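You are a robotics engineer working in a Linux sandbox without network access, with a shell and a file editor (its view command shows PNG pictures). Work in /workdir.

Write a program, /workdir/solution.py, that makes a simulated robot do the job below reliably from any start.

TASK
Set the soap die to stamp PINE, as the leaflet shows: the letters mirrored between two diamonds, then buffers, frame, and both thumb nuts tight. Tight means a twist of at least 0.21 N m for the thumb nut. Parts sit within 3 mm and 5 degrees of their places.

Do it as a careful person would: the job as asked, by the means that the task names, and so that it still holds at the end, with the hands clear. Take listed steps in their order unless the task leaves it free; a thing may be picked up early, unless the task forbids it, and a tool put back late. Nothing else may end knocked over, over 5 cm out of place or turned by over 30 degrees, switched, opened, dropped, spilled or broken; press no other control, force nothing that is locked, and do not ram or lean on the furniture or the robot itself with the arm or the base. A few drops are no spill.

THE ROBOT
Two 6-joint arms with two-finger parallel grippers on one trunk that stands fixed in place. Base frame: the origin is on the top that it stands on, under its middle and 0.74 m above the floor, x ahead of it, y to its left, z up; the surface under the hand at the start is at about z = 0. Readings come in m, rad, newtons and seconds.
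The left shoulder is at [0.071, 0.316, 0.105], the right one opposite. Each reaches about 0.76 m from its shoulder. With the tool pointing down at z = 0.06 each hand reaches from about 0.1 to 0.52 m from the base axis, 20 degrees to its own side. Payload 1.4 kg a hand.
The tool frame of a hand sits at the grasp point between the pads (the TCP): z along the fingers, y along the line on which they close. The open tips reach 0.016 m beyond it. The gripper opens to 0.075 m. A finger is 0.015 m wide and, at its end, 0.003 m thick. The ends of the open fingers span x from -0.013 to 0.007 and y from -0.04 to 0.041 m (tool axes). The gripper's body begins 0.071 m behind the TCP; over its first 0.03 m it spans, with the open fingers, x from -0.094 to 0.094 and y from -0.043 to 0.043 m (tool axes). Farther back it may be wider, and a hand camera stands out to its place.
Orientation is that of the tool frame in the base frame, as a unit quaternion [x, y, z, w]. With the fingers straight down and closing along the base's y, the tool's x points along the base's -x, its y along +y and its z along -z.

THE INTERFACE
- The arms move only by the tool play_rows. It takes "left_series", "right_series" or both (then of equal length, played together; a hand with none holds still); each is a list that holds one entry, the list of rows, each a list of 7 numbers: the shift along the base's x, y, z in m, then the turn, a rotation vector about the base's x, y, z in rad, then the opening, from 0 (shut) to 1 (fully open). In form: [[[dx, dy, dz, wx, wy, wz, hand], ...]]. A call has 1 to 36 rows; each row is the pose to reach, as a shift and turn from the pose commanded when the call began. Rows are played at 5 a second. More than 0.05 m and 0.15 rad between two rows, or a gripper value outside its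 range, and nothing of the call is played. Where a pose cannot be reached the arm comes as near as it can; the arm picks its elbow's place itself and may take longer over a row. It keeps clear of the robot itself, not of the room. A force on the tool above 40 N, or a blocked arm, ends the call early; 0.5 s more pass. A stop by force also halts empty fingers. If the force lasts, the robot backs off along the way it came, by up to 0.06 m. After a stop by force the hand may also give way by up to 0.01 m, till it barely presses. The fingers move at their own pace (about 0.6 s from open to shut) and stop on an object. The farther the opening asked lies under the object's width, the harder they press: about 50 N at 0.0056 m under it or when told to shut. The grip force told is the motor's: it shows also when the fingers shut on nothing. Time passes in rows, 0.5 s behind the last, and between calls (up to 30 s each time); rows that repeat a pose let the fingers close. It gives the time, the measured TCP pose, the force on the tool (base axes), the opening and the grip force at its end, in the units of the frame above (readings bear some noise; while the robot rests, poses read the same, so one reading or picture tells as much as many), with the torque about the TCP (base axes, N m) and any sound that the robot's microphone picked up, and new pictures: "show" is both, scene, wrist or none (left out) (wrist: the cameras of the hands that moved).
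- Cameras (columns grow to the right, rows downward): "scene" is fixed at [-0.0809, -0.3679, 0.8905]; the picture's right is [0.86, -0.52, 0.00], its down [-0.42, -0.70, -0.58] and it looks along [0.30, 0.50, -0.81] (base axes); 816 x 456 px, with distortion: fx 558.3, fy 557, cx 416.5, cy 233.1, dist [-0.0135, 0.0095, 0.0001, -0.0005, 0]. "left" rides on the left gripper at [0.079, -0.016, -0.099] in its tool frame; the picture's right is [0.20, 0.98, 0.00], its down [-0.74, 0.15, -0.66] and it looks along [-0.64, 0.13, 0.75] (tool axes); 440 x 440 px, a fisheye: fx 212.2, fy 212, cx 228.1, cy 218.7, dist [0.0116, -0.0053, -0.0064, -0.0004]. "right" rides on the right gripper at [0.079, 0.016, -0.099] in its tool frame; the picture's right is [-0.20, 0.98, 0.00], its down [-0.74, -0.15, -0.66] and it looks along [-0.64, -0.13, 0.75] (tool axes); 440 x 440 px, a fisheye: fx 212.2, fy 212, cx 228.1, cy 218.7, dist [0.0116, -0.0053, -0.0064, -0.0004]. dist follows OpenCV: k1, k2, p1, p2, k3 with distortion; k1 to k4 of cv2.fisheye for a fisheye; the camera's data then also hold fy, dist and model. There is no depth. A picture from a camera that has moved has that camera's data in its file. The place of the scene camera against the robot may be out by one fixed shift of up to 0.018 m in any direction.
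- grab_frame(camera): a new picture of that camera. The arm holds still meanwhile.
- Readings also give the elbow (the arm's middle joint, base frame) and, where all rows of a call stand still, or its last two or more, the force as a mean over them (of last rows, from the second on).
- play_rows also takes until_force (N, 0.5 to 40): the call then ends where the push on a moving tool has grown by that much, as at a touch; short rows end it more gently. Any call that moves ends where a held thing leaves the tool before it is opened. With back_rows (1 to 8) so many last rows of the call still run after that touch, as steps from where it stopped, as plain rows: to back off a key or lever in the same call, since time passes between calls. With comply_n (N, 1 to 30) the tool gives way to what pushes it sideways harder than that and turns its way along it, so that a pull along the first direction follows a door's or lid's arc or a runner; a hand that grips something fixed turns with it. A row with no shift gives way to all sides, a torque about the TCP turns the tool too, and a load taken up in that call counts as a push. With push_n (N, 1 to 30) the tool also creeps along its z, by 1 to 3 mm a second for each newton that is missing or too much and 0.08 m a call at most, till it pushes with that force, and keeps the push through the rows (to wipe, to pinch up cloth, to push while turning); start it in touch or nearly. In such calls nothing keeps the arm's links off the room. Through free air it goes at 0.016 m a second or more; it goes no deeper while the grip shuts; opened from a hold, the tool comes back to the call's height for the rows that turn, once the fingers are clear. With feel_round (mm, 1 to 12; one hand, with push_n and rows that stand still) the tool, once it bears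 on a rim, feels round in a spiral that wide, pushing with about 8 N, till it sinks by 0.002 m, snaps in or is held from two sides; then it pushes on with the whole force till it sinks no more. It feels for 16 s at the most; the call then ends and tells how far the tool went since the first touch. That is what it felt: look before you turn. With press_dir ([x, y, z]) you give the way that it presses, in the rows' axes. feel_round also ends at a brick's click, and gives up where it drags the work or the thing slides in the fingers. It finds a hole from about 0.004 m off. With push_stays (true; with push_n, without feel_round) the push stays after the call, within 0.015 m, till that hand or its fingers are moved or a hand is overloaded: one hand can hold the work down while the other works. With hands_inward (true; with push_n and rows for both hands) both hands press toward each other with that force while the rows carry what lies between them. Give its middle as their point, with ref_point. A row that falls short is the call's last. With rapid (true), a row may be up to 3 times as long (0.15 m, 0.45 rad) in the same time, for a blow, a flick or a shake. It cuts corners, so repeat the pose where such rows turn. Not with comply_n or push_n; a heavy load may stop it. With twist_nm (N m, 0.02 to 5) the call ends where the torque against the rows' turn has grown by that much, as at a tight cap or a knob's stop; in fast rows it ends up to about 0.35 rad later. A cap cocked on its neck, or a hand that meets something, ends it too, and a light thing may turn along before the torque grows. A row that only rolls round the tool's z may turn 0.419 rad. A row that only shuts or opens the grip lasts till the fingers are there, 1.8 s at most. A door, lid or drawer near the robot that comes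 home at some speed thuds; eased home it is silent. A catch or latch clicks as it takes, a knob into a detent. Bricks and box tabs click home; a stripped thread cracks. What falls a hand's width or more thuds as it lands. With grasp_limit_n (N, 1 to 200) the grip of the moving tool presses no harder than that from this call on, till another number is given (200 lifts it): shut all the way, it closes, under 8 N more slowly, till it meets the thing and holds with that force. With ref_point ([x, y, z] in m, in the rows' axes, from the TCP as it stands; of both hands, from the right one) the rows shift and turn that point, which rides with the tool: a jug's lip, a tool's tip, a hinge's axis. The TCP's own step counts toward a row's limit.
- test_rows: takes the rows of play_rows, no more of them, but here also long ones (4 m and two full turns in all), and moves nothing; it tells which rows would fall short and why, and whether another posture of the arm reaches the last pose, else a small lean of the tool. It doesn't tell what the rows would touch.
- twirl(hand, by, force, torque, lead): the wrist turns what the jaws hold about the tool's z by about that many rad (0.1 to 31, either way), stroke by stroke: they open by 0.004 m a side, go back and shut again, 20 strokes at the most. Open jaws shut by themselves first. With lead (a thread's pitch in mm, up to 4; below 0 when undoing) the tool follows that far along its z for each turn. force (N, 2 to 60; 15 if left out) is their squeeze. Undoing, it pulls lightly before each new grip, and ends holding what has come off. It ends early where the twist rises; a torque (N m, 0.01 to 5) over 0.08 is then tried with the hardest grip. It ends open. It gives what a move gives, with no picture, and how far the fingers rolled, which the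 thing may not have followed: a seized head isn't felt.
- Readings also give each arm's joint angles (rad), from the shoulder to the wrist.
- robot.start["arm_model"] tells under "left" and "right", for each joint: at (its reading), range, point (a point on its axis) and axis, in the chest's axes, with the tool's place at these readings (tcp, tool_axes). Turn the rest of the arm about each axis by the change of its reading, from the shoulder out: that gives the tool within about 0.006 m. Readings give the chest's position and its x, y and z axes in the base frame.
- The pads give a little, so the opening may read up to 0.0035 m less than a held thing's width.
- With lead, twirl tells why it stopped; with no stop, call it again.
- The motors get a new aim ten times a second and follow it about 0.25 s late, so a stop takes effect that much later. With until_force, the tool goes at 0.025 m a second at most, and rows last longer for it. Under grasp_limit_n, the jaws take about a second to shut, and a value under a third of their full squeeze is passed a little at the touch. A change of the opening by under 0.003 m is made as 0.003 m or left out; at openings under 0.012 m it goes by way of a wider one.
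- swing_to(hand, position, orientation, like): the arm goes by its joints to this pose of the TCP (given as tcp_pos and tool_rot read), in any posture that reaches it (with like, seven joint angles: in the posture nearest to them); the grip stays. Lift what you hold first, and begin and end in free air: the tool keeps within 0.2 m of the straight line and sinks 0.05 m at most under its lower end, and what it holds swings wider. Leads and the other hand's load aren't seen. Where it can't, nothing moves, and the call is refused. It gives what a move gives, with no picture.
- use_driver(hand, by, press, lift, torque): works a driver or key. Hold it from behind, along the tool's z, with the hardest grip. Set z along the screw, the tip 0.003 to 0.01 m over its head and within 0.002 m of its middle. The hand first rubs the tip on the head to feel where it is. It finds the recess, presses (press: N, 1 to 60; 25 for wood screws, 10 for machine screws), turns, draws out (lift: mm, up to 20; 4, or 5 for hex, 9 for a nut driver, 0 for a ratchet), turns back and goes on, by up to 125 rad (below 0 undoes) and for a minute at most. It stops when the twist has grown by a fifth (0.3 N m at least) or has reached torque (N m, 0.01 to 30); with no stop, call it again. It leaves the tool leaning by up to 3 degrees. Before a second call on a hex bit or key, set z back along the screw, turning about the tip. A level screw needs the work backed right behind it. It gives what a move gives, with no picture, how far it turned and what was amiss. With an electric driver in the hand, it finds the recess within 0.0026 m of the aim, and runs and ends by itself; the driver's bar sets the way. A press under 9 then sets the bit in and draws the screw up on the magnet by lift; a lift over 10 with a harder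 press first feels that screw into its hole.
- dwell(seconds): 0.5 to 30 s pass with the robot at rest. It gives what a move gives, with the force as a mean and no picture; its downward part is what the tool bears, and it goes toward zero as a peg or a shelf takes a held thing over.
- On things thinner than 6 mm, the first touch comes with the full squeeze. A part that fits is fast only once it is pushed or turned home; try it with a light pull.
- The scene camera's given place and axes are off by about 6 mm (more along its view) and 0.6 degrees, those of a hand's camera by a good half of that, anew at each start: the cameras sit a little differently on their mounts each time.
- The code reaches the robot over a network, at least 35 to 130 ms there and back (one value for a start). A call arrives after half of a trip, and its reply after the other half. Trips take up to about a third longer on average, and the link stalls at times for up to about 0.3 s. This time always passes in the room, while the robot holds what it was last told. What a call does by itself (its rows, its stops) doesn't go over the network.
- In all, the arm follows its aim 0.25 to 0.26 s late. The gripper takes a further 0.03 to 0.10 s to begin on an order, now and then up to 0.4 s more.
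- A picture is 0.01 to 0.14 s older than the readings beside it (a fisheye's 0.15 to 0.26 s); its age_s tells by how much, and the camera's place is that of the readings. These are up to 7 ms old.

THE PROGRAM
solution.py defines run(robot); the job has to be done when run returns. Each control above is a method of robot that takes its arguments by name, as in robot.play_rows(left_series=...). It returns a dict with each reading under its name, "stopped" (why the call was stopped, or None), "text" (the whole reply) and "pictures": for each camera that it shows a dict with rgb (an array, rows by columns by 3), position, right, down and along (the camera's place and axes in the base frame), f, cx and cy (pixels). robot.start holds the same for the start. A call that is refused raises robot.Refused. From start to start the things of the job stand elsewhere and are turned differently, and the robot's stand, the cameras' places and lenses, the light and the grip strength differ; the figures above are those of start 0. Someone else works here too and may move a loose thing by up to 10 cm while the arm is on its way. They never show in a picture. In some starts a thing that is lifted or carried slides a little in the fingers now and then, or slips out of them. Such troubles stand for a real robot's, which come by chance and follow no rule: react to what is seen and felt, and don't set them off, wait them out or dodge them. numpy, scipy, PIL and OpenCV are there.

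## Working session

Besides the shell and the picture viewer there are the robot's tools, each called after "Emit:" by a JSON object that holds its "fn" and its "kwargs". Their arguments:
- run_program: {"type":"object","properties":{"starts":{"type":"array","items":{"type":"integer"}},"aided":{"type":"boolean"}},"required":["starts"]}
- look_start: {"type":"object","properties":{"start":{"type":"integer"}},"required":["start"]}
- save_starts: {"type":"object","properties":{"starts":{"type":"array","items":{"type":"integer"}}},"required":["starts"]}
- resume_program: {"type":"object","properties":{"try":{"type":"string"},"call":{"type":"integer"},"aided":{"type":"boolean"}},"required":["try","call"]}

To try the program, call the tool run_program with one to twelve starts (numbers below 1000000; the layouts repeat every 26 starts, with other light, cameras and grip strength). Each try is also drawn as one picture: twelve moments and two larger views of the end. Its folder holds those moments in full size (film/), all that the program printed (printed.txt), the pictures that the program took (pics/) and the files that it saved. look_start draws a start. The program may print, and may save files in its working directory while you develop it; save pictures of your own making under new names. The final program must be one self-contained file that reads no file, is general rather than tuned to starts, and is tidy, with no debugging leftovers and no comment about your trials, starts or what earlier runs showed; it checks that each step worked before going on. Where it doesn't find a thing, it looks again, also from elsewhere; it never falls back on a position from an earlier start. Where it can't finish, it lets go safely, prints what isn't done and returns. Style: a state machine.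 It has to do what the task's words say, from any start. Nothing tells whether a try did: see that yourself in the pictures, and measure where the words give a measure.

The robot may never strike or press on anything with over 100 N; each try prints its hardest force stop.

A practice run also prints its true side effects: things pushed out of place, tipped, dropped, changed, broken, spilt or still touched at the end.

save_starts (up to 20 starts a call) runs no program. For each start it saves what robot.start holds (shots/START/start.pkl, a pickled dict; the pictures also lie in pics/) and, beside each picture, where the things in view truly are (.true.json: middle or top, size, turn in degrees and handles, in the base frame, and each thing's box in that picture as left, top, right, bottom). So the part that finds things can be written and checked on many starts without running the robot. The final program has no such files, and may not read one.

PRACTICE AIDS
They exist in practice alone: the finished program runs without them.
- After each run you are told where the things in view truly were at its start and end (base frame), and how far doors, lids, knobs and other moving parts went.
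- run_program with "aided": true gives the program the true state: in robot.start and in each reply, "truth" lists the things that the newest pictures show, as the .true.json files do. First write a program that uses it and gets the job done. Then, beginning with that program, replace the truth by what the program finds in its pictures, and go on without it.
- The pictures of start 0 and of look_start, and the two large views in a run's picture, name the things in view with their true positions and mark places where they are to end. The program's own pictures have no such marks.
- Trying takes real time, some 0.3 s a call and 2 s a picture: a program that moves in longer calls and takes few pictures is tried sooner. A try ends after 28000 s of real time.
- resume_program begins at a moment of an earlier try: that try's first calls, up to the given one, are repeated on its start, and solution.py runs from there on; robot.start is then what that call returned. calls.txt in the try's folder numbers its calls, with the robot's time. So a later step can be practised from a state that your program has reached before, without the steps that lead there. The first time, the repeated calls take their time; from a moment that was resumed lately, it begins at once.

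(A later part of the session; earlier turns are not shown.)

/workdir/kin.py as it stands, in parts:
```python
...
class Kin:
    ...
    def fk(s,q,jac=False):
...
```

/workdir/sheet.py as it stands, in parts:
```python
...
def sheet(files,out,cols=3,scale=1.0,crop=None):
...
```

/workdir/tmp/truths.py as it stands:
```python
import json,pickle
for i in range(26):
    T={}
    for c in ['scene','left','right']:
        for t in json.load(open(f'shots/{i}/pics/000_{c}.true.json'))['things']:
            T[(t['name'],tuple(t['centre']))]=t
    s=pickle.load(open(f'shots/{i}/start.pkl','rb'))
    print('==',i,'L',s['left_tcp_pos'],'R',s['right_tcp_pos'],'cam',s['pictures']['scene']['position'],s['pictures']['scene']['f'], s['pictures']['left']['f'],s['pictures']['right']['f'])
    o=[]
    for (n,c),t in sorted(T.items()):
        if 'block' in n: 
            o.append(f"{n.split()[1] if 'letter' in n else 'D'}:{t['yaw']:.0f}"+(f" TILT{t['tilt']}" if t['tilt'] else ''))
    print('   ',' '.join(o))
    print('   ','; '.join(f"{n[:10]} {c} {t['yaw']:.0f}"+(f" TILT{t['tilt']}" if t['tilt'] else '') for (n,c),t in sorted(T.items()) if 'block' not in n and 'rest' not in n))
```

```bash
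cd /workdir; cat kin.py vis0.py dev0.py
```

```text
import numpy as np
from scipy.spatial.transform import Rotation as Rot
class Kin:
    def __init__(s, m, chest):
        ix=[0,1,3,4,5,6]
        s.at=np.array(m['at'])[ix]; s.rng=np.array(m['range'])[ix]
        s.pt=np.array(m['point'])[ix]+chest; s.ax=np.array(m['axis'])[ix]; s.ax/=np.linalg.norm(s.ax,axis=1)[:,None]
        s.T0=np.eye(4); s.T0[:3,:3]=Rot.from_matrix(np.array(m['tool_axes']).T).as_matrix(); s.T0[:3,3]=np.array(m['tcp'])+chest
    def fk(s,q,jac=False):
        T=np.eye(4); A=[];P=[]
        for i in range(6):
            A.append(T[:3,:3]@s.ax[i]); P.append(T[:3,:3]@s.pt[i]+T[:3,3])
            R=Rot.from_rotvec(s.ax[i]*(q[i]-s.at[i])).as_matrix()
            E=np.eye(4); E[:3,:3]=R; E[:3,3]=s.pt[i]-R@s.pt[i]; T=T@E
        T=T@s.T0
        if not jac: return T
        A=np.array(A);P=np.array(P)
        return T,np.vstack([np.cross(A,T[:3,3]-P).T,A.T]),P
    def ik(s,T,q0,it=60):
        q=np.array(q0,float)
        for _ in range(it):
            F,J,_p=s.fk(q,True)
            e=np.r_[T[:3,3]-F[:3,3],Rot.from_matrix(T[:3,:3]@F[:3,:3].T).as_rotvec()]
            if np.abs(e).max()<1e-5: break
            d=np.linalg.solve(J.T@J+1e-4*np.eye(6),J.T@e); d*=min(1,0.4/np.abs(d).max())
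            q=np.clip(q+d,s.rng[:,0],s.rng[:,1])
        return q,np.linalg.norm(e[:3])+0.2*np.linalg.norm(e[3:])
def down(p,yaw,tilt=None):
    T=np.eye(4); T[:3,:3]=Rot.from_euler('z',yaw).as_matrix()@np.diag([-1.,1,-1]); T[:3,3]=p
    if tilt is not None: T[:3,:3]=Rot.from_rotvec(tilt).as_matrix()@T[:3,:3]
    return T
import numpy as np, cv2, pickle
from scipy.spatial.transform import Rotation as Rot
from scipy.optimize import least_squares
def mk(R=None,p=(0,0,0)):
    T=np.eye(4)
    if R is not None: T[:3,:3]=R
    T[:3,3]=p; return T
def inv(T): return mk(T[:3,:3].T,-T[:3,:3].T@T[:3,3])
def ap(T,P): return np.asarray(P)@T[:3,:3].T+T[:3,3]
def ex(v): return mk(Rot.from_rotvec(v[3:]).as_matrix(),v[:3])
def lg(T): return np.r_[T[:3,3],Rot.from_matrix(T[:3,:3]).as_rotvec()]
def flat(x,y,z,a): return mk(Rot.from_euler('z',a).as_matrix(),(x,y,z))
def pose(r,h): return mk(Rot.from_quat(r[h+'_tool_rot']).as_matrix(),r[h+'_tcp_pos'])
class Cam:
    def __init__(s,p):
        s.rgb=p['rgb']; s.f=np.array([p['f'],p['fy']]); s.c=np.array([p['cx'],p['cy']]); s.k=np.array(p['dist']); s.fish=p['model']=='fisheye'
        s.T=mk(Rot.from_matrix(np.array([p['right'],p['down'],p['along']]).T).as_matrix(),p['position'])
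    def px(s,C):
        k=s.k
        if s.fish:
            r=np.hypot(C[...,0],C[...,1])+1e-12; t=np.arctan2(r,C[...,2]); t2=t*t
            d=t*(1+t2*(k[0]+t2*(k[1]+t2*(k[2]+t2*k[3]))))
            return C[...,:2]*(d/r)[...,None]*s.f+s.c
        x=C[...,0]/C[...,2];y=C[...,1]/C[...,2];r2=x*x+y*y;g=1+r2*(k[0]+r2*(k[1]+r2*k[4]))
        return np.stack([x*g+2*k[2]*x*y+k[3]*(r2+2*x*x),y*g+k[2]*(r2+2*y*y)+2*k[3]*x*y],-1)*s.f+s.c
    def ray(s,uv):
        m=(np.asarray(uv,float)-s.c)/s.f;k=s.k
        if s.fish:
            d=np.linalg.norm(m,axis=-1)+1e-12;t=d.copy()
            for _ in range(8): t2=t*t;t=d/(1+t2*(k[0]+t2*(k[1]+t2*(k[2]+t2*k[3]))))
            return np.concatenate([m*(np.sin(t)/d)[...,None],np.cos(t)[...,None]],-1)
        x=m.copy()
        for _ in range(6):
            x=x+m-(s.px(np.concatenate([x,np.ones(x.shape[:-1]+(1,))],-1))-s.c)/s.f
        v=np.concatenate([x,np.ones(x.shape[:-1]+(1,))],-1);return v/np.linalg.norm(v,axis=-1,keepdims=True)
    def rect(s,Tco,xr,yr,z,res):
        X,Y=np.meshgrid(np.arange(xr[0],xr[1]+res/2,res),np.arange(yr[1],yr[0]-res/2,-res))
        uv=s.px(ap(Tco,np.stack([X,Y,np.full_like(X,z)],-1))).astype(np.float32)
        return cv2.remap(s.rgb,uv[...,0],uv[...,1],cv2.INTER_CUBIC)
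def pnp(c,P,uv,T0):
    f=lambda v:(c.px(ap(T0@ex(v),P))-uv).ravel()
    r=least_squares(f,np.zeros(6)); return T0@ex(r.x),np.sqrt(np.mean(r.fun**2))
from kin import *
from vis0 import *
D=np.radians
class Rig:
    def __init__(s,robot):
        s.robot=robot; s.r=robot.start; s.log=[('start',None,None,s.r)]
        s.K={h:Kin(s.r['arm_model'][h],np.array(s.r['chest position'])) for h in ('left','right')}
        s.qc={h:s.K[h].at.copy() for h in s.K}; s.op={h:1.0 for h in s.K}
    def q(s,h): return np.array(s.r[h+'_joint angles'])[[0,1,3,4,5,6]]
    def polar(s,h,ang,r,z,tilt=0,roll=0):
        b=s.K[h].pt[0]; Rz=Rot.from_euler('z',ang).as_matrix()
        T=down(np.r_[b[:2],z]+Rz@[r,0,0],ang+roll,Rz@[0,-tilt,0]); return T
    def ik(s,h,T):
        b=s.K[h].pt[0]; a=np.arctan2(T[1,3]-b[1],T[0,3]-b[0])*s.K[h].ax[0][2]
        return s.K[h].ik(T,[a,.3,1.6,1.2,1.57,0])
    def goq(s,Q,op=None,show='wrist',tag='',hold=2,step=0.1,**kw):
        n=max(int(np.abs(q-s.qc[h]).sum()/step*0.8)+1 for h,q in Q.items())
        while True:
            ok=True
            for h,q in Q.items():
                P=[s.K[h].fk(s.qc[h]+(q-s.qc[h])*k/n) for k in range(n+1)]
                ok&=all(np.linalg.norm(a[:3,3]-b[:3,3])<.04 and np.linalg.norm(lg(inv(a)@b)[3:])<.14 for a,b in zip(P,P[1:]))
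            if ok: break
            n+=1
        if n+hold>36:
            s.goq({h:(q+s.qc[h])/2 for h,q in Q.items()},op,None,tag+'_',0); return s.goq(Q,op,show,tag,hold,**kw)
        a={}
        for h,q in Q.items():
            if op is not None: s.op[h]=op
            T0=s.K[h].fk(s.qc[h]); rows=[]
            for k in list(range(1,n+1))+[n]*hold:
                T=s.K[h].fk(s.qc[h]+(q-s.qc[h])*k/n)
                rows.append([float(x) for x in [*(T[:3,3]-T0[:3,3]),*Rot.from_matrix(T[:3,:3]@T0[:3,:3].T).as_rotvec(),s.op[h]]])
            a[h+'_series']=[rows]; s.qc[h]=np.array(q)
        s.r=s.robot.play_rows(**a,show=show or 'none',**kw)
        if s.r['stopped']: print(tag,'STOP',s.r['stopped'])
        s.log.append((tag,list(Q),{h:s.qc[h].copy() for h in Q},s.r)); return s.r
    def go(s,h,T,**kw):
        q,e=s.ik(h,T)
        if e>2e-3: print('unreachable',kw.get('tag')); return None
        return s.goq({h:q},**kw)
    def save(s): pickle.dump(s.log,open('log.pkl','wb'))
```

```bash
cd /workdir; cat glyph0.py edge0.py tmp/t9.py tmp/t10.py; cat sheet.py
```

```text
from vis0 import *
GRID={'N':(-1,-1,3),'D':(0,-1,-2),'P':(1,-1,178),'L':(-1,0,2),'E':(0,0,-4),'I':(1,0,1),'T':(-1,1,181),'H':(0,1,-3),'D2':(1,1,4)}
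BL={k:flat(.056*a,.062*b,.033,np.radians(y)) for k,(a,b,y) in GRID.items()}
w,h,t=6.0,10.0,3.6
STROKES={'N':[(w,-h,w,h),(-w,-h,-w,h),(w,h,-w,-h)],'P':[(w,-h,w,h),(w,h,-w,h),(-w,h,-w,0),(-w,0,w,0)],'L':[(w,-h,w,h),(w,-h,-w,-h)],
'E':[(w,-h,w,h),(w,-h,-w,-h),(w,h,-w,h),(w,0,-w*.6,0)],'I':[(0,-h,0,h),(-w*.65,h,w*.65,h),(-w*.65,-h,w*.65,-h)],'T':[(0,-h,0,h),(-w,h,w,h)],'H':[(w,-h,w,h),(-w,-h,-w,h),(w,0,-w,0)]}
def glyph(k,X,Y,blur):
    if k[0]=='D': d=(np.abs(X)/7.5+np.abs(Y)/9.5-1)/np.hypot(1/7.5,1/9.5)
    else:
        d=np.full(X.shape,99.)
        for x0,y0,x1,y1 in STROKES[k]:
            l=np.hypot(x1-x0,y1-y0);ux,uy=(x1-x0)/l,(y1-y0)/l;px,py=X-(x0+x1)/2,Y-(y0+y1)/2
            d=np.minimum(d,np.maximum(np.abs(px*ux+py*uy)-l/2-(t/2 if ux*uy==0 else 0),np.abs(px*uy-py*ux)-t/2))
    return 1/(1+np.exp(np.clip(d/blur*1.7,-30,30)))
from scipy.ndimage import map_coordinates
def fit_tray(c,T0,keys=None):
    g=c.rgb[...,1].astype(float)
    X,Y=np.meshgrid(np.arange(-10,10.1,1),np.arange(-14,14.1,1));P=np.stack([X,Y,0*X],-1).reshape(-1,3)*1e-3
    T=T0
    # coarse search
    im=c.rect(T,(-.11,.11),(-.12,.12),.033,.001)[...,1].astype(np.float32); best=None
    Xg,Yg=np.meshgrid(np.arange(-80,81),np.arange(85,-86,-1))
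    for a in np.radians(np.arange(-10,11,2)):
      for sc in (.95,1,1.05):
        M=np.zeros(Xg.shape,np.float32)
        for k,B in BL.items():
            Q=ap(inv(flat(0,0,0,a)@B),np.stack([Xg*1e-3/sc,Yg*1e-3/sc,0*Xg],-1))*1e3; m=(np.abs(Q[...,0])<11)&(np.abs(Q[...,1])<15)
            v=glyph(k,Q[...,0][m],Q[...,1][m],1.5); M[m]=v-v.mean()
        r=cv2.matchTemplate(im,M,cv2.TM_CCORR); _,v,_,l=cv2.minMaxLoc(r)
        if best is None or v/sc**2>best[0]: best=(v/sc**2,a,l,sc)
    _,a,l,sc=best
    F=flat((l[0]-30)*1e-3,(35-l[1])*1e-3,0,a); C=np.array([B[:3,3] for B in BL.values()])
    T,_=pnp(c,C,c.px(ap(T@F,C*[sc,sc,1])),T@F)
    ks=list(BL)
    for sg,bl in ((2,1.8),(1,1.2),(0.01,.8)):
        gi=cv2.GaussianBlur(g,(0,0),sg); M={k:glyph(k,X,Y,bl).ravel() for k in BL}; M={k:(m-m.mean())/m.std() for k,m in M.items()}
        def res(v,ks):
            o=[]
            for k in ks:
                uv=c.px(ap(T@ex(v)@BL[k],P)); s=map_coordinates(gi,[uv[:,1],uv[:,0]],order=1,mode='nearest'); o.append((s-s.mean())/(s.std()+1e-6)-M[k])
            return np.array(o)
        cc=1-(res(np.zeros(6),list(BL))**2).mean(1)/2
        ks=[k for k,x in zip(BL,cc) if x>(0.45 if sg==2 else .75)]
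        if len(ks)<3: return None,ks,0
        r=least_squares(lambda v:res(v,ks).ravel(),np.zeros(6),x_scale=[1e-3]*3+[1e-2]*3,diff_step=None,loss='soft_l1',max_nfev=25); T=T@ex(r.x)
    cc=1-(res(np.zeros(6),ks)**2).mean(1)/2
    return T,ks,cc
from vis0 import *
def channels(c):
    if not hasattr(c,'ch'):
        f=c.rgb.astype(np.float32); R,G,B=f[...,0],f[...,1],f[...,2]
        c.ch=np.dstack([G,R-G,(R+G)/2-B,B-R])
        c.ok=cv2.erode((cv2.GaussianBlur(f.max(2),(0,0),.7)>6).astype(np.uint8),np.ones((5,5),np.uint8))
    return c.ch
def line(a,b,n,ch,pol,step=.003,trim=.0015):
    a,b=np.array(a,float),np.array(b,float);l=np.linalg.norm(b-a);t=(b-a)/l
    k=max(2,int(round((l-2*trim)/step))+1);s=np.linspace(trim,l-trim,k)
    return np.hstack([a+s[:,None]*t,np.tile(np.r_[t,n,ch,pol],(k,1))])
DIE=dict(L=.13,Wf=.040,Wb=.040,sx=.08,sy0=-.036,sy1=-.031,px=.077,py0=-.016,py1=.016,pitch=.026,z=.02)
def die_model(d=DIE):
    z=d['z'];E=[];N=[]
    def add(name,*a,**k): m=line(*a,**k);E.append(m);N.extend([name]*len(m))
    add('sy0',(-d['sx'],d['sy0'],z),(d['sx'],d['sy0'],z),(0,-1,0),1,-1)
    add('sy1',(-d['sx'],d['sy1'],z),(d['sx'],d['sy1'],z),(0,1,0),1,-1)
    add('Wb',(-d['L'],d['Wb'],z),(d['L'],d['Wb'],z),(0,1,0),2,1)
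    add('Wf',(-d['L'],-d['Wf'],z),(d['L'],-d['Wf'],z),(0,-1,0),2,1)
    add('py0',(-d['px'],d['py0'],z),(d['px'],d['py0'],z),(0,-1,0),0,1)
    add('py1',(-d['px'],d['py1'],z),(d['px'],d['py1'],z),(0,1,0),0,1)
    for s in (-1,1):
        add('sx',(s*d['sx'],d['sy0'],z),(s*d['sx'],d['sy1'],z),(s,0,0),1,-1,step=.0004,trim=.0017)
        add('L',(s*d['L'],-d['Wf'],z),(s*d['L'],d['Wb'],z),(s,0,0),2,1)
        add('px',(s*d['px'],d['py0'],z),(s*d['px'],d['py1'],z),(s,0,0),0,1,step=.002)
    return np.vstack(E),np.array(N)
def measure(c,T,M,reach):
    ch=channels(c); uv=c.px(ap(T,M[:,:3])); t=c.px(ap(T,M[:,:3]+1e-4*M[:,3:6]))-uv; t/=np.linalg.norm(t,axis=1)[:,None]
    n=np.stack([t[:,1],-t[:,0]],1); n*=np.sign((n*(c.px(ap(T,M[:,:3]+1e-4*M[:,6:9]))-uv)).sum(1))[:,None]
    s=np.arange(-reach-1.5,reach+1.51,.5); prof=0; ok=True
    for k in (-1,0,1):
        g=(uv[:,None]+s[None,:,None]*n[:,None]+k*t[:,None]).astype(np.float32)
        prof=prof+cv2.remap(ch,g[...,0],g[...,1],cv2.INTER_CUBIC)[np.arange(len(M)),:,M[:,9].astype(int)]/3
    g=uv.astype(np.float32); ok=cv2.remap(c.ok,g[None,:,0],g[None,:,1],cv2.INTER_NEAREST)[0]>0
    d=prof[:,2:]-prof[:,:-2]; d=(d[:,2:]+2*d[:,1:-1]+d[:,:-2])/4; s=s[2:-2]
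    d=np.where(M[:,10:11]==0,np.abs(d),d*M[:,10:11])
    peak=(d[:,1:-1]>=d[:,:-2])&(d[:,1:-1]>d[:,2:])
    i=np.argmax(np.where(peak,d[:,1:-1],0)*np.exp(-.5*(s[1:-1]/reach)**2),1)+1; j=np.arange(len(M))
    a,b,e=d[j,i-1],d[j,i],d[j,i+1]; off=s[i]+.5*np.clip(.5*(a-e)/np.minimum(a-2*b+e,-1e-6),-1,1)
    return uv+off[:,None]*n,n,np.where(ok&peak[j,i-1],b,0)
def fit_edges(c,T,M,reaches=(8,5,3,2,2),sig=(.01,.06),minc=4):
    T0=T
    for reach in reaches:
        f,n,st=measure(c,T,M,reach); w0=np.clip((st-minc)/6,0,1)
        for it in range(3):
            r=((c.px(ap(T,M[:,:3]))-f)*n).sum(1)
            J=np.stack([((c.px(ap(T@ex(v),M[:,:3]))-f)*n).sum(1)-r for v in np.eye(6)*1e-5],1)/1e-5
            k=max(reach*.6**it*.6,.5); w=w0/(1+(r/k)**2)**2/.5**2
            Pi=np.diag(1/np.repeat(sig,3)**2)
            T=T@ex(np.linalg.solve(J.T@(J*w[:,None])+Pi,-J.T@(w*r)-Pi@lg(inv(T0)@T)))
    return T,r,w0,f
def die_visible(T,M,N):
    cam=inv(T)[:3,3]; out=np.isin(N,['Wb','Wf','L'])
    return ~out|(((cam-M[:,:3])*M[:,6:9]).sum(1)<0)
def find_die(c,Tc):
    res=.002; xr,yr=(-.1,.7),(-.6,.6)
    im=c.rect(inv(Tc),xr,yr,.02,res).astype(float); R,G,B=im[...,0],im[...,1],im[...,2]
    red=((R>1.7*G)&(R>90)&(G<1.6*B+8)).astype(np.uint8); n,lab,st,_=cv2.connectedComponentsWithStats(red); best=None
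    for i in range(1,n):
        if st[i,4]<80: continue
        y,x=np.nonzero(lab==i); P=np.c_[xr[0]+x*res,yr[1]-y*res]; m=P.mean(0); _,sv,V=np.linalg.svd(P-m,full_matrices=False); sv=sv/np.sqrt(len(P))*np.sqrt(12)
        if not(.135<sv[0]<.185 and sv[1]<.012): continue
        u=V[0]*(-1 if V[0][1]>0 else 1); a=np.arctan2(u[1],u[0]); best=flat(m[0],m[1],0,a)@flat(0,.0335,0,0)
    return best
def draw(c,T,M,f=None,w=None,sc=3):
    im=cv2.resize(c.rgb,None,fx=sc,fy=sc,interpolation=cv2.INTER_CUBIC)
    for u in c.px(ap(T,M[:,:3])): cv2.circle(im,tuple(np.round((u+.5)*sc-.5).astype(int)),1,(0,255,0),-1)
    if f is not None:
        for u in f[w>0]: cv2.circle(im,tuple(np.round((u+.5)*sc-.5).astype(int)),1,(0,0,255),-1)
    return im
import sys; sys.path.insert(0,'/workdir')
from dev0 import *
np.set_printoptions(linewidth=220,suppress=True)
C=pickle.load(open('tmp/cal.pkl','rb'))
X0={'left':mk(Rot.from_rotvec(np.radians([-34.41,-28.01,74.69])).as_matrix(),[.079,-.016,-.0992]),'right':mk(Rot.from_rotvec(np.radians([-29.55,-36.29,96.76])).as_matrix(),[.079,.016,-.0992])}
def links(K,q):
    T,J,P=K.fk(q,True); A=J[3:].T
    pts=[((P[1]+P[2])/2,1.4,1),((P[2]+P[3])/2,1.0,2),(P[4],.45,3),(P[5]*.6+T[:3,3]*.4,.75,5)]
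    Mo=np.array([sum(m*np.cross(p-P[i],[0,0,-9.81]) for p,m,k in pts if k>=i) for i in range(6)])
    return A,P,Mo
def feats(K,o,mode):
    q=o['qq'];A,P,Mo=links(K,q); F=[]  # (name, axis, point, value, sigma)
    for i in range(6):
        if 'g' in mode and i in (1,2,3): F.append((f'g{i}',A[i],P[i],A[i]@Mo[i],.02))
        if 'b' in mode: F.append((f'b{i}',A[i],P[i],np.tanh((o['q']-o['qc'])[i]/.002),.004))
        if 'l' in mode: F.append((f'l{i}',A[i],P[i],q[i]-[0,.3,1.6,1.2,1.57,0][i],.03))
    if 't' in mode: F+= [('tx',np.array([1.,0,0]),P[0],1,.03),('ty',np.array([0,1.,0]),P[0],1,.03)]
    tcp=K.fk(q)[:3,3]
    if 'p' in mode: F+= [('px',np.array([1.,0,0]),tcp,1,.03),('py',np.array([0,1.,0]),tcp,1,.03)]
    if 'z' in mode: F+= [('Z',np.array([1e-6,0,0]),np.array([0,-1e6,0])/57.3e-3*57.3e-3,1/17.45,.1)]
    if 'f' in mode:
        for i in (0,4,5):
            m=Mo[i]-A[i]*(A[i]@Mo[i]); F.append((f'f{i}',m/np.linalg.norm(m),P[i],np.linalg.norm(m),.02))
    if 'w' in mode:
        for i in range(1,6):
            u=np.cross(A[i],A[i-1]) if i in(1,4,5) else (P[i]-P[i-1]); u=u/np.linalg.norm(u); F.append((f'w{i}',u,P[i],1,.02))
            if i in (2,3): F.append((f'v{i}',np.cross(u,A[i]),P[i],1,.02))
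    return F
for mode in sys.argv[1:]:
  print('==',mode)
  for s,S in C.items():
    K=S['K'];h=S['h'];O=S['obs']
    for o in O:
        o['qq']=K.ik(o['c'].T@inv(X0[h]),o['q'])[0]; o['F']=feats(K,o,mode)
        o['B']=np.array([np.r_[np.cross(p,a),a]*val for _,a,p,val,_ in o['F']]).reshape(-1,6)
    sig=np.array([f[4] for f in O[0]['F']]); n=19+len(sig)
    def res(v):
        out=[v[:6]/.1,v[6:9]/.004,v[9:12]/.008,v[15:16]/.002,v[16:18]/.0004,v[18:19]/.005,v[19:]/sig]
        for o in O:
            W=S['Td']@flat(v[12],v[13],v[15],v[14]) if o['kind']=='die' else S['Tt']@flat(v[16],v[17],0,v[18])
            Tc=ex(v[19:]@o['B'])@K.fk(o['qq']+v[:6])@X0[h]@ex(v[6:12]); tcp=ap(Tc@inv(X0[h]),np.zeros(3)); E=W@inv(o['T'])@inv(Tc)
            out.append(np.r_[(ap(E,tcp)-tcp)/.0005,lg(E)[3:]/.004])
        return np.concatenate(out)
    v=np.zeros(n); m=6*len(O)
    for it in range(8):
        f=res(v)
        if it<2: J=np.stack([(res(v+1e-6*np.eye(n)[i])-f)/1e-6 for i in range(n)],1)
        w=np.ones(len(f)); e=np.sqrt((f[-m:].reshape(-1,6)**2).mean(1))
        if it>=2: w[-m:]=np.repeat(1/(1+(e/3)**2),6)
        v-=np.linalg.solve(J.T@(J*w[:,None]),J.T@(w*f))
    E=res(v)[-m:].reshape(-1,6)*[.5,.5,.5,.229,.229,.229]; ok=e<5
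    print(s,h[0],(~ok).sum(),'rms',np.sqrt((E[ok]**2).mean(0)).round(2),'d',np.degrees(v[:6]).round(1),'X',(v[6:9]*1e3).round(1),np.degrees(v[9:12]).round(1),'z',round(v[15]*1e3,1))
    print('      ',' '.join(f'{f[0]}={np.degrees(x):.2f}' for f,x in zip(O[0]['F'],v[19:]) if f[0] not in('b1','b2','b3','b5')))
import sys; sys.path.insert(0,'/workdir')
from dev0 import *; from sheet import sheet
np.set_printoptions(linewidth=220,suppress=True)
X0={'left':mk(Rot.from_rotvec(np.radians([-34.41,-28.01,74.69])).as_matrix(),[.079,-.016,-.0992]),'right':mk(Rot.from_rotvec(np.radians([-29.55,-36.29,96.76])).as_matrix(),[.079,.016,-.0992])}
def tips(c,g,h):
    out=[]
    for sg in (-1,1):
        Xi=inv(X0[h]); u=c.px(ap(Xi,np.array([.005,sg*.039,.016]))); d=u-c.px(ap(Xi,np.array([.005,sg*.043,-.004]))); d/=np.linalg.norm(d)
        x0,y0=int(u[0])-22,int(u[1])-18; w=cv2.resize(g[y0:y0+48,x0:x0+44].astype(np.float32),None,fx=8,fy=8,interpolation=cv2.INTER_CUBIC)
        lo,hi=np.percentile(w,5),np.percentile(w,55); m=(w<(lo+hi)/2).astype(np.uint8); n,lab,st,_=cv2.connectedComponentsWithStats(m); m=lab==1+np.argmax(st[1:,4])
        y,x=np.nonzero(m); P=np.c_[(x+.5)/8-.5+x0,(y+.5)/8-.5+y0]; s=P@d; out.append(P[s>s.max()-2].mean(0))
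    return np.array(out)
Xc={0:[-.9,-1.5,-4.1,-.2,.2,.2],7:[-2.2,1.7,1,-.2,0,.1],9:[1.3,1.8,-13.1,-.6,.3,.3],14:[-.5,.5,2.5,-.3,.3,.3],16:[-3,-1.4,4.3,-.3,.1,.2],24:[-.6,1.8,1.3,-.3,.3,.3]}
ims=[]
for s in Xc:
    L=pickle.load(open(f'runs/006_start{s}/log.pkl','rb')); hh=[l for l in L if l[0]=='Td'][0][1]
    for h in ('left','right'):
        cs=[Cam(l[3]['pictures'][h]) for l in L if l[0] in('s0','s1','s2','start')]; g=np.max([c.rgb[...,1] for c in cs],0); c=cs[0]
        uv=tips(c,g,h); R=c.ray(uv)@X0[h][:3,:3].T
        A=np.c_[-R[0],R[1]]; t=np.linalg.lstsq(A,[0,.078,0],rcond=None)[0]; mid=(R[0]*t[0]+R[1]*t[1])/2
        o=f'{s} {h} {uv.round(1).ravel()} mid+X0 {np.round((mid+X0[h][:3,3])*1e3,1)} misfit {np.round((A@t-[0,.078,0])*1e3,2)}'
        if h==hh:
            X=X0[h]@ex(np.r_[np.array(Xc[s][:3])*1e-3,D(Xc[s][3:])]); o+=f' with calibrated X {np.round(ap(X,mid@X0[h][:3,:3])*1e3,1)}'
        print(o)
    if s in (0,7):
        for tg in ('die0','die1','die2'): ims.append([l for l in L if l[0]==tg][0][3]['pictures'][hh]['rgb'][150:380,70:400])
sheet(ims,'tmp/s.png',3,1.8)
import sys
from PIL import Image, ImageDraw
def sheet(files,out,cols=3,scale=1.0,crop=None):
    ims=[Image.open(f).convert('RGB') if isinstance(f,str) else Image.fromarray(f) for f in files]
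    if crop: ims=[i.crop(crop) for i in ims]
    ims=[i.resize((int(i.width*scale),int(i.height*scale)),Image.LANCZOS) for i in ims]
    w=max(i.width for i in ims);h=max(i.height for i in ims)
    W=Image.new('RGB',(w*cols,h*((len(ims)+cols-1)//cols)))
    for j,i in enumerate(ims):
        W.paste(i,((j%cols)*w,(j//cols)*h))
        ImageDraw.Draw(W).text(((j%cols)*w+3,(j//cols)*h+3),files[j].split('/')[-1] if isinstance(files[j],str) else str(j),fill=(0,255,0))
    W.save(out)
if __name__=='__main__':
    sheet(sys.argv[3:],'tmp/s.png',int(sys.argv[1]),float(sys.argv[2]))
```

View /workdir/start0/pics/000_scene.png

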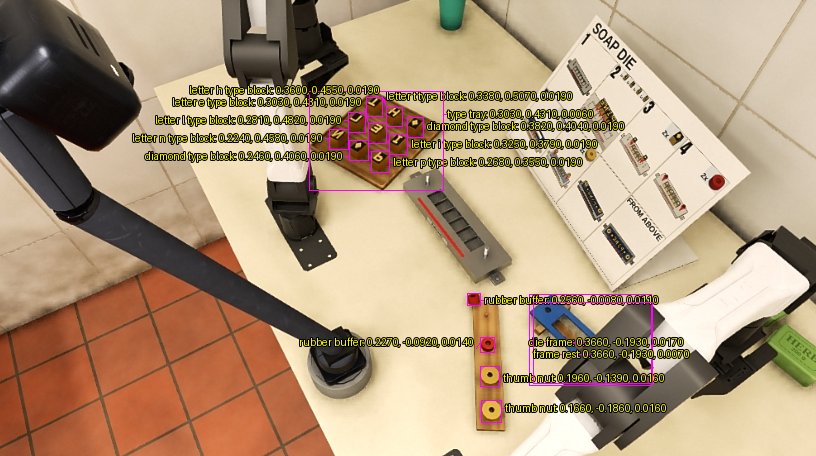

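```bash
cd /workdir; cat > tmp/v1.py <<'E'
import sys; sys.path.insert(0,'/workdir')
from dev0 import *; from sheet import sheet
L=pickle.load(open('runs/004_start0/log.pkl','rb'))
print([l[0] for l in L])
ims=[]
for t in ['tray0','die0','die3','op0','leaf','fr0','pb0','pb1']:
    l=[l for l in L if l[0]==t][0]; ims.append(l[3]['pictures'][l[1]]['rgb'])
sheet(ims,'tmp/s.png',4,1.1)
E
python3 tmp/v1.py; python3 tmp/truths.py | head -60
```

```text
['tray0', 'tray1', 'tray2', 'tray3', 'tray4', 'tray5', 'die0', 'die1', 'die2', 'die3', 'die4', 'die5', 'die6', 'die7', 'die8', 'op3', 'op0', 'leaf', 'fr0', 'fr1', 'pb0', 'pb1', 'pb2']
== 0 L [0.1774, 0.5349, 0.1207] R [0.3964, -0.2959, 0.1241] cam [-0.0809 -0.3679  0.8905] 558.3 212.2 212.2
    D:-69 D:-63 e:-71 h:-70 i:-66 l:-65 n:-64 p:111 t:114
    die frame (0.366, -0.193, 0.017) -81; rubber buf (0.227, -0.092, 0.014) -123; rubber buf (0.256, -0.008, 0.011) 4 TILT38; thumb nut (0.166, -0.186, 0.016) -123; thumb nut (0.196, -0.139, 0.016) -123; type tray (0.303, 0.431, 0.006) -67
== 1 L [0.396, 0.2955, 0.1297] R [0.3832, -0.2215, 0.1261] cam [-0.2953 -0.7164  1.0332] 519.1 212.2 212.2
    D:-104 D:-98 e:-106 h:-105 i:-101 n:-99 p:76 t:79
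    die frame (0.237, -0.646, 0.017) -100; rubber buf (0.002, -0.502, 0.014) -65; rubber buf (0.026, -0.553, 0.014) -65; soap die l (0.474, -0.398, 0.133) -101; tall cup (0.57, 0.25, 0.048) -90; thumb nut (0.05, -0.603, 0.016) -65; thumb nut (0.074, -0.654, 0.016) -65; type tray (0.246, 0.007, 0.006) -102
== 2 L [0.3975, 0.2954, 0.1209] R [0.3974, -0.2957, 0.1244] cam [-0.1735 -0.4364  1.4857] 611.3 212.2 212.2
    D:-69 D:-63 e:-71 h:-70 i:-66 l:-65 n:-64 p:111 t:114
    die frame (0.465, -0.567, 0.017) -66; rubber buf (0.175, -0.569, 0.014) -75; rubber buf (0.192, -0.339, 0.006) 7; soap die l (0.622, -0.202, 0.133) -96; tall cup (0.67, 0.3, 0.048) -90; thumb nut (0.189, -0.623, 0.016) -75; thumb nut (0.204, -0.677, 0.016) -75
== 3 L [0.3973, 0.2956, 0.1234] R [0.1616, -0.5417, 0.1244] cam [ 0.127  -0.9903  0.8019] 457.4 212.2 212.2
    D:-96 D:-90 e:-98 h:-97 i:-93 l:-92 n:-91 p:84 t:87
    die frame (0.375, -0.605, 0.017) -74; peg board (0.236, -0.535, 0.008) -87; rubber buf (0.231, -0.451, 0.014) -87; rubber buf (0.234, -0.507, 0.014) -87; thumb nut (0.237, -0.563, 0.016) -87; thumb nut (0.24, -0.619, 0.016) -87; type tray (0.337, 0.087, 0.006) -94
== 4 L [0.1608, 0.541, 0.1271] R [0.3965, -0.2958, 0.1245] cam [-0.334  -0.3883  0.8134] 611.3 212.2 212.2
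    D:-100 D:-94 e:-102 h:-101 i:-97 l:-96 n:-95 p:80 t:83
    die frame (0.415, -0.173, 0.017) -125; rubber buf (0.123, -0.017, 0.014) -111; rubber buf (0.147, -0.076, 0.014) -86; thumb nut (0.151, -0.131, 0.016) -86; thumb nut (0.153, -0.221, 0.012) 15 TILT42; type tray (0.244, 0.463, 0.006) -98
== 5 L [0.3976, 0.2953, 0.1114] R [0.3961, -0.2957, 0.125] cam [-0.2883 -0.3668  0.8215] 611.3 212.2 212.2
    D:-127 D:-121 e:-129 h:-128 i:-124 n:-122 p:53
    die frame (0.447, -0.058, 0.017) -86; herb soap  (0.65, -0.27, 0.018) -82; peg board (0.251, -0.079, 0.008) -74; rubber buf (0.228, 0.002, 0.014) -74; rubber buf (0.243, -0.052, 0.014) -74; soap die l (0.621, 0.112, 0.133) -93; thumb nut (0.259, -0.106, 0.016) -74; thumb nut (0.266, -0.182, 0.016) 110
== 6 L [0.3975, 0.2951, 0.1258] R [0.397, -0.2956, 0.1244] cam [-0.3145  0.5243  0.8636] 494.2 212.2 212.2
    D:-64 D:-58 e:-66 i:-61 n:-59 p:116
    die frame (0.362, -0.063, 0.017) -91; herb soap  (0.65, -0.27, 0.018) -82; herb soap  (0.69, -0.17, 0.018) -95; peg board (0.248, -0.098, 0.008) -104; rubber buf (0.254, -0.071, 0.014) -104; rubber buf (0.268, -0.016, 0.014) -104; soap die l (0.569, 0.226, 0.133) -79; thumb nut (0.221, -0.127, 0.016) 10; thumb nut (0.228, -0.18, 0.016) -104
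== 7 L [0.3979, 0.2957, 0.1209] R [0.3974, -0.2954, 0.1243] cam [-0.0505  0.3312  1.0036] 479.1 212.2 212.2
    D:-62 D:-56 e:-64 h:-63 i:-59 l:-58 n:-57 p:118 t:121
    die frame (0.457, -0.587, 0.017) -105; rubber buf (0.22, -0.555, 0.014) -112; rubber buf (0.225, -0.505, 0.014) -130; soap die l (0.62, -0.167, 0.133) -102; tall cup (0.67, 0.3, 0.048) -90; thumb nut (0.178, -0.659, 0.016) -112; thumb nut (0.18, -0.603, 0.016) 16
== 8 L [0.397, 0.2955, 0.1229] R [0.397, -0.2951, 0.1245] cam [-0.3276 -0.642   0.9763] 562.9 212.2 212.2
    D:-83 D:-77 e:-85 i:-80 l:-79 n:-78 p:97 t:100
    die frame (0.393, -0.58, 0.017) -54; rubber buf (0.066, -0.491, 0.011) 80 TILT36; rubber buf (0.115, -0.566, 0.014) -68; soap die l (0.522, -0.183, 0.133) -94; tall cup (0.62, 0.25, 0.048) -90; thumb nut (0.136, -0.618, 0.016) -68; thumb nut (0.156, -0.69, 0.016) 28
== 9 L [0.161, 0.5418, 0.1298] R [0.3983, -0.2958, 0.1243] cam [-0.3247 -0.411   0.7551] 611.3 212.2 212.2
    D:-83 D:-77 e:-85 h:-84 i:-80 l:-79 n:-78 p:97 t:100
    die frame (0.345, -0.223, 0.017) -107; rubber buf (0.118, 0.019, 0.014) -52; rubber buf (0.152, -0.026, 0.014) -52; thumb nut (0.179, -0.088, 0.016) -14; thumb nut (0.215, -0.127, 0.017) -160 TILT8; type tray (0.303, 0.458, 0.006) -81
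== 10 L [0.3966, 0.2956, 0.1216] R [0.3972, -0.2955, 0.1245] cam [-0.3725  0.756   1.4957] 611.3 212.2 212.2
    D:-69 D:-63 e:-71 h:-70 i:-66 l:-65 n:-64 p:111 t:114
    die frame (0.416, -0.043, 0.017) -95; peg board (0.248, -0.122, 0.008) -126; rubber buf (0.266, -0.125, 0.014) -177; rubber buf (0.298, -0.054, 0.014) -126; thumb nut (0.219, -0.18, 0.016) -164; thumb nut (0.402, -0.24, 0.008) -97; type tray (0.329, 0.422, 0.006) -67
== 11 L [0.398, 0.2959, 0.1106] R [0.397, -0.2954, 0.1244] cam [0.0602 0.2359 1.0965] 480.2 212.2 212.2
    D:-69 D:-63 e:-71 i:-66 n:-64 p:111
    die frame (0.376, -0.108, 0.017) -94; herb soap  (0.65, -0.27, 0.018) -82; herb soap  (0.69, -0.17, 0.018) -95; peg board (0.263, -0.037, 0.008) -91; rubber buf (0.244, -0.01, 0.014) -148; rubber buf (0.264, 0.047, 0.014) -91; soap die l (0.615, 0.258, 0.133) -75; thumb nut (0.245, -0.127, 0.016) -53 TILT4; thumb nut (0.263, -0.065, 0.016) -91
== 12 L [0.19, 0.6285, 0.114] R [0.3949, -0.296, 0.1257] cam [-0.3622 -0.4708  0.7091] 611.3 212.2 212.2
    D:-114 D:-108 e:-116 h:-115 i:-111 l:-110 n:-109 p:66 t:69
    die frame (0.403, -0.204, 0.017) -104; rubber buf (0.115, 0.024, 0.014) -66; rubber buf (0.137, -0.027, 0.014) -66; thumb nut (0.16, -0.079, 0.016) -66; thumb nut (0.182, -0.13, 0.016) -66; type tray (0.326, 0.449, 0.006) -112
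== 13 L [0.3981, 0.2953, 0.1085] R [0.3976, -0.296, 0.1243] cam [-0.192   0.7817  0.8264] 454.8 212.2 212.2
    D:-91 D:-85 e:-93 h:-92 i:-88 n:-86 p:89
    die frame (0.501, 0.013, 0.017) -58; herb soap  (0.65, -0.27, 0.018) -82; rubber buf (0.231, 0.103, 0.014) -89; rubber buf (0.232, 0.047, 0.014) -89; soap die l (0.585, 0.372, 0.133) -96; thumb nut (0.215, -0.069, 0.016) -17 TILT4; thumb nut (0.232, -0.009, 0.016) -89; type tray (0.221, 0.525, 0.006) -89
== 14 L [0.3964, 0.2957, 0.1226] R [0.3927, -0.2954, 0.1262] cam [-0.1595  0.0533  0.9137] 484.2 212.2 212.2
    D:-30 D:-24 e:-32 h:-31 i:-27 n:-25 p:150 t:153
    die frame (0.636, -0.33, 0.017) -51; peg board (0.463, -0.376, 0.008) -12; rubber buf (0.37, -0.349, 0.014) 46; rubber buf (0.421, -0.354, 0.014) -58; tall cup (0.226, 0.509, 0.048) -45; thumb nut (0.491, -0.382, 0.016) -12; thumb nut (0.546, -0.393, 0.016) -12
== 15 L [0.1901, 0.6284, 0.1181] R [0.3973, -0.2952, 0.1238] cam [-0.1703 -0.4667  0.7546] 579.9 212.2 212.2
    D:-67 D:-61 e:-69 h:-68 i:-64 l:-63 n:-62 p:113 t:116
    die frame (0.405, -0.055, 0.017) -98; rubber buf (0.131, 0.001, 0.014) -115; rubber buf (0.135, -0.064, 0.014) -71; thumb nut (0.154, -0.117, 0.016) -71; thumb nut (0.196, -0.178, 0.016) 22; type tray (0.315, 0.433, 0.006) -65
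== 16 L [0.3976, 0.2957, 0.1229] R [0.3971, -0.2961, 0.1242] cam [-0.0912 -0.8238  0.9106] 546.1 212.2 212.2
    D:-57 D:-51 e:-59 h:-58 i:-54 l:-53 n:-52 p:123 t:126
    die frame (0.4, -0.574, 0.017) -93; rubber buf (0.228, -0.496, 0.014) -113; rubber buf (0.25, -0.444, 0.014) -113; soap die l (0.582, -0.383, 0.133) -88; tall cup (0.67, 0.3, 0.048) -90; thumb nut (0.185, -0.599, 0.016) -113; thumb nut (0.207, -0.548, 0.016) -113
== 17 L [0.397, 0.2954, 0.1278] R [0.3962, -0.2955, 0.1244] cam [-0.2514 -0.9051  0.7277] 553.4 212.2 212.2
    D:-59 D:-53 e:-61 h:-60 i:-56 l:-55 n:-54 p:121 t:124
    die frame (0.369, -0.579, 0.017) -92; rubber buf (0.259, -0.582, 0.014) -110; rubber buf (0.278, -0.53, 0.014) -110; soap die l (0.567, -0.294, 0.133) -102; tall cup (0.67, 0.3, 0.048) -90; thumb nut (0.221, -0.709, 0.016) -120; thumb nut (0.239, -0.635, 0.016) -110
== 18 L [0.3965, 0.2953, 0.1143] R [0.3978, -0.2953, 0.1241] cam [-0.2915 -1.0166  0.9986] 611.3 212.2 212.2
    D:-90 D:-84 e:-92 h:-91 i:-87 l:-86 n:-85 p:90 t:93
    die frame (0.307, -0.511, 0.017) -81; rubber buf (0.162, -0.376, 0.014) -10; rubber buf (0.167, -0.457, 0.014) -75; thumb nut (0.181, -0.511, 0.016) -75; thumb nut (0.208, -0.595, 0.012) 90 TILT45; type tray (0.385, 0.166, 0.006) -88
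== 19 L [0.1609, 0.5411, 0.1272] R [0.3955, -0.2957, 0.1289] cam [-0.3023 -0.4521  0.6597] 564.6 212.2 212.2
    D:-63 D:-57 e:-65 h:-64 i:-60 l:-59 n:-58 p:117 t:120
    die frame (0.377, -0.039, 0.017) -96; herb soap  (0.65, -0.27, 0.018) -82; rubber buf (0.225, -0.053, 0.014) -112; rubber buf (0.246, -0.001, 0.014) -112; thumb nut (0.153, -0.184, 0.01) -14 TILT35; thumb nut (0.204, -0.105, 0.016) -112; type tray (0.334, 0.58, 0.006) -61
```

View /workdir/tmp/s.png

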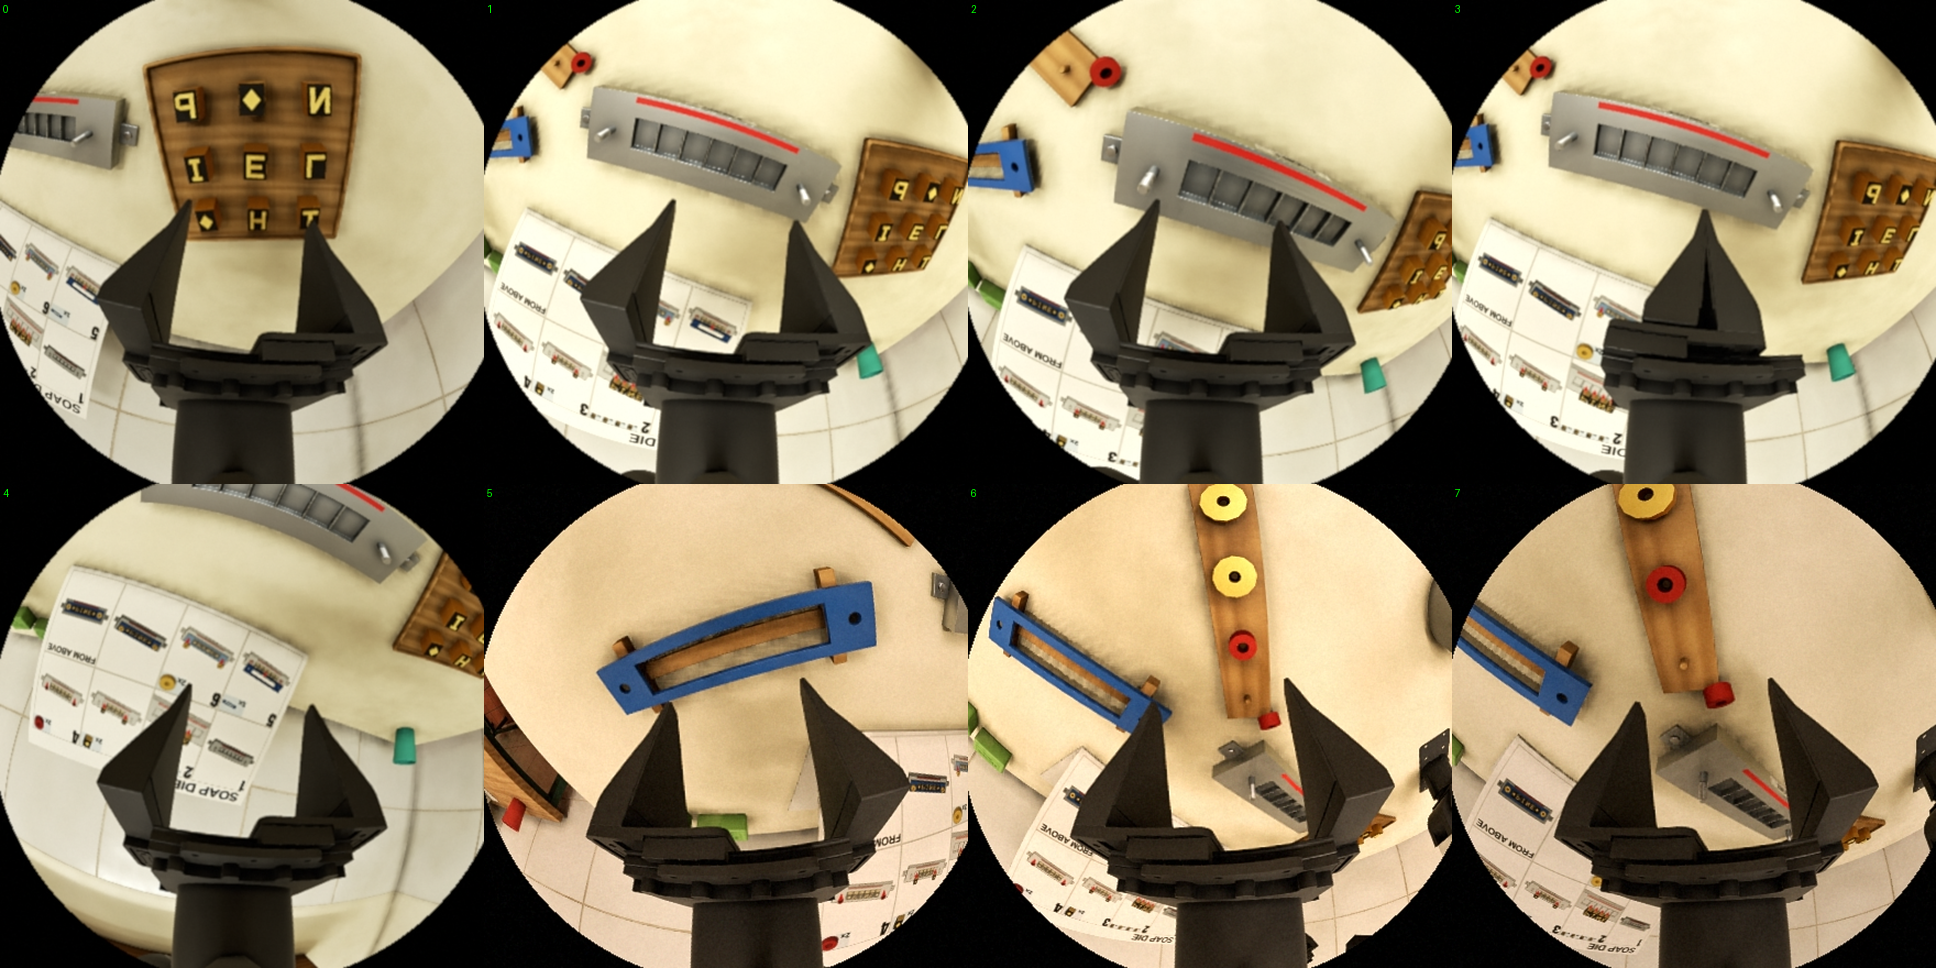

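```bash
cd /workdir; cat > tmp/v2.py <<'E'
import sys; sys.path.insert(0,'/workdir')
from dev0 import *; from sheet import sheet
np.set_printoptions(linewidth=200,suppress=True,precision=4)
ims=[]
for s in (0,7,9,14,16,24):
    L=pickle.load(open(f'runs/006_start{s}/log.pkl','rb')); st=L[0][3]
    K={h:Kin(st['arm_model'][h],np.array(st['chest position'])) for h in ('left','right')}
    if s==0:
        for k,v in st['arm_model']['left'].items(): print(k,np.array(v).tolist())
    for h in K:
        E=[];C=[];Q=[]
        for l in L:
            if len(l)==4 and h in l[3].get('pictures',{}):
                r=l[3]; q=np.array(r[h+'_joint angles'])[[0,1,3,4,5,6]]; E.append(K[h].fk(q)[:3,3]-r[h+'_tcp_pos'])
                if l[2] and h in l[2]: Q.append(q-l[2][h])
                im=r['pictures'][h]['rgb'][30:200,100:340].reshape(-1,3); C.append(np.median(im,0))
        print(s,h,len(E),'fk err',np.abs(E).max(0)*1e3,'q-qc',np.degrees(np.mean(Q,0)).round(2),'col',np.percentile(C,30,axis=0),np.percentile(C,90,axis=0))
    ims+= [[l for l in L if l[0]==t][0][3]['pictures'][h]['rgb'] for t,h in (('s1','left'),('s1','right'),('s2','right'))]
sheet(ims,'tmp/s.png',6,.75)
E
python3 tmp/v2.py
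```

```text
at [-0.9629, 0.04608, 0.0, 1.79769, 1.29434, 1.58109, -0.96098]
range [[-2.58309, 3.01942], [-1.53589, 2.05949], [0.0, 0.0], [0.03491, 3.05433], [-1.53589, 1.53589], [0.03491, 3.10669], [-2.05949, 2.05949]]
point [[0.06, 0.3, -0.0409], [0.0714, 0.3164, 0.0], [0.0714, 0.3164, 0.0], [0.0784, 0.3264, 0.2638], [0.2224, 0.5333, 0.2555], [0.2451, 0.566, 0.1816], [0.2223, 0.5338, 0.1462]]
axis [[0.0, 0.0, -1.0], [-0.8208, 0.5712, 0.0], [0.0, 0.0, 0.0], [-0.8208, 0.5712, 0.0], [-0.8208, 0.5712, 0.0], [0.5712, 0.8208, 0.0035], [0.0065, -0.0087, 0.9999]]
slides [False, False, False, False, False, False, False]
tcp [0.1774, 0.5349, 0.0155]
tool_axes [[-1.0, -0.0019, 0.0065], [-0.0018, 1.0, 0.0088], [-0.0065, 0.0087, -0.9999]]Traceback (most recent call last):
  File "/workdir/tmp/v2.py", line 13, in <module>
    if len(l)==4 and h in l[3].get('pictures',{}):
                          ^^^^^^^^
AttributeError: 'NoneType' object has no attribute 'get'
```

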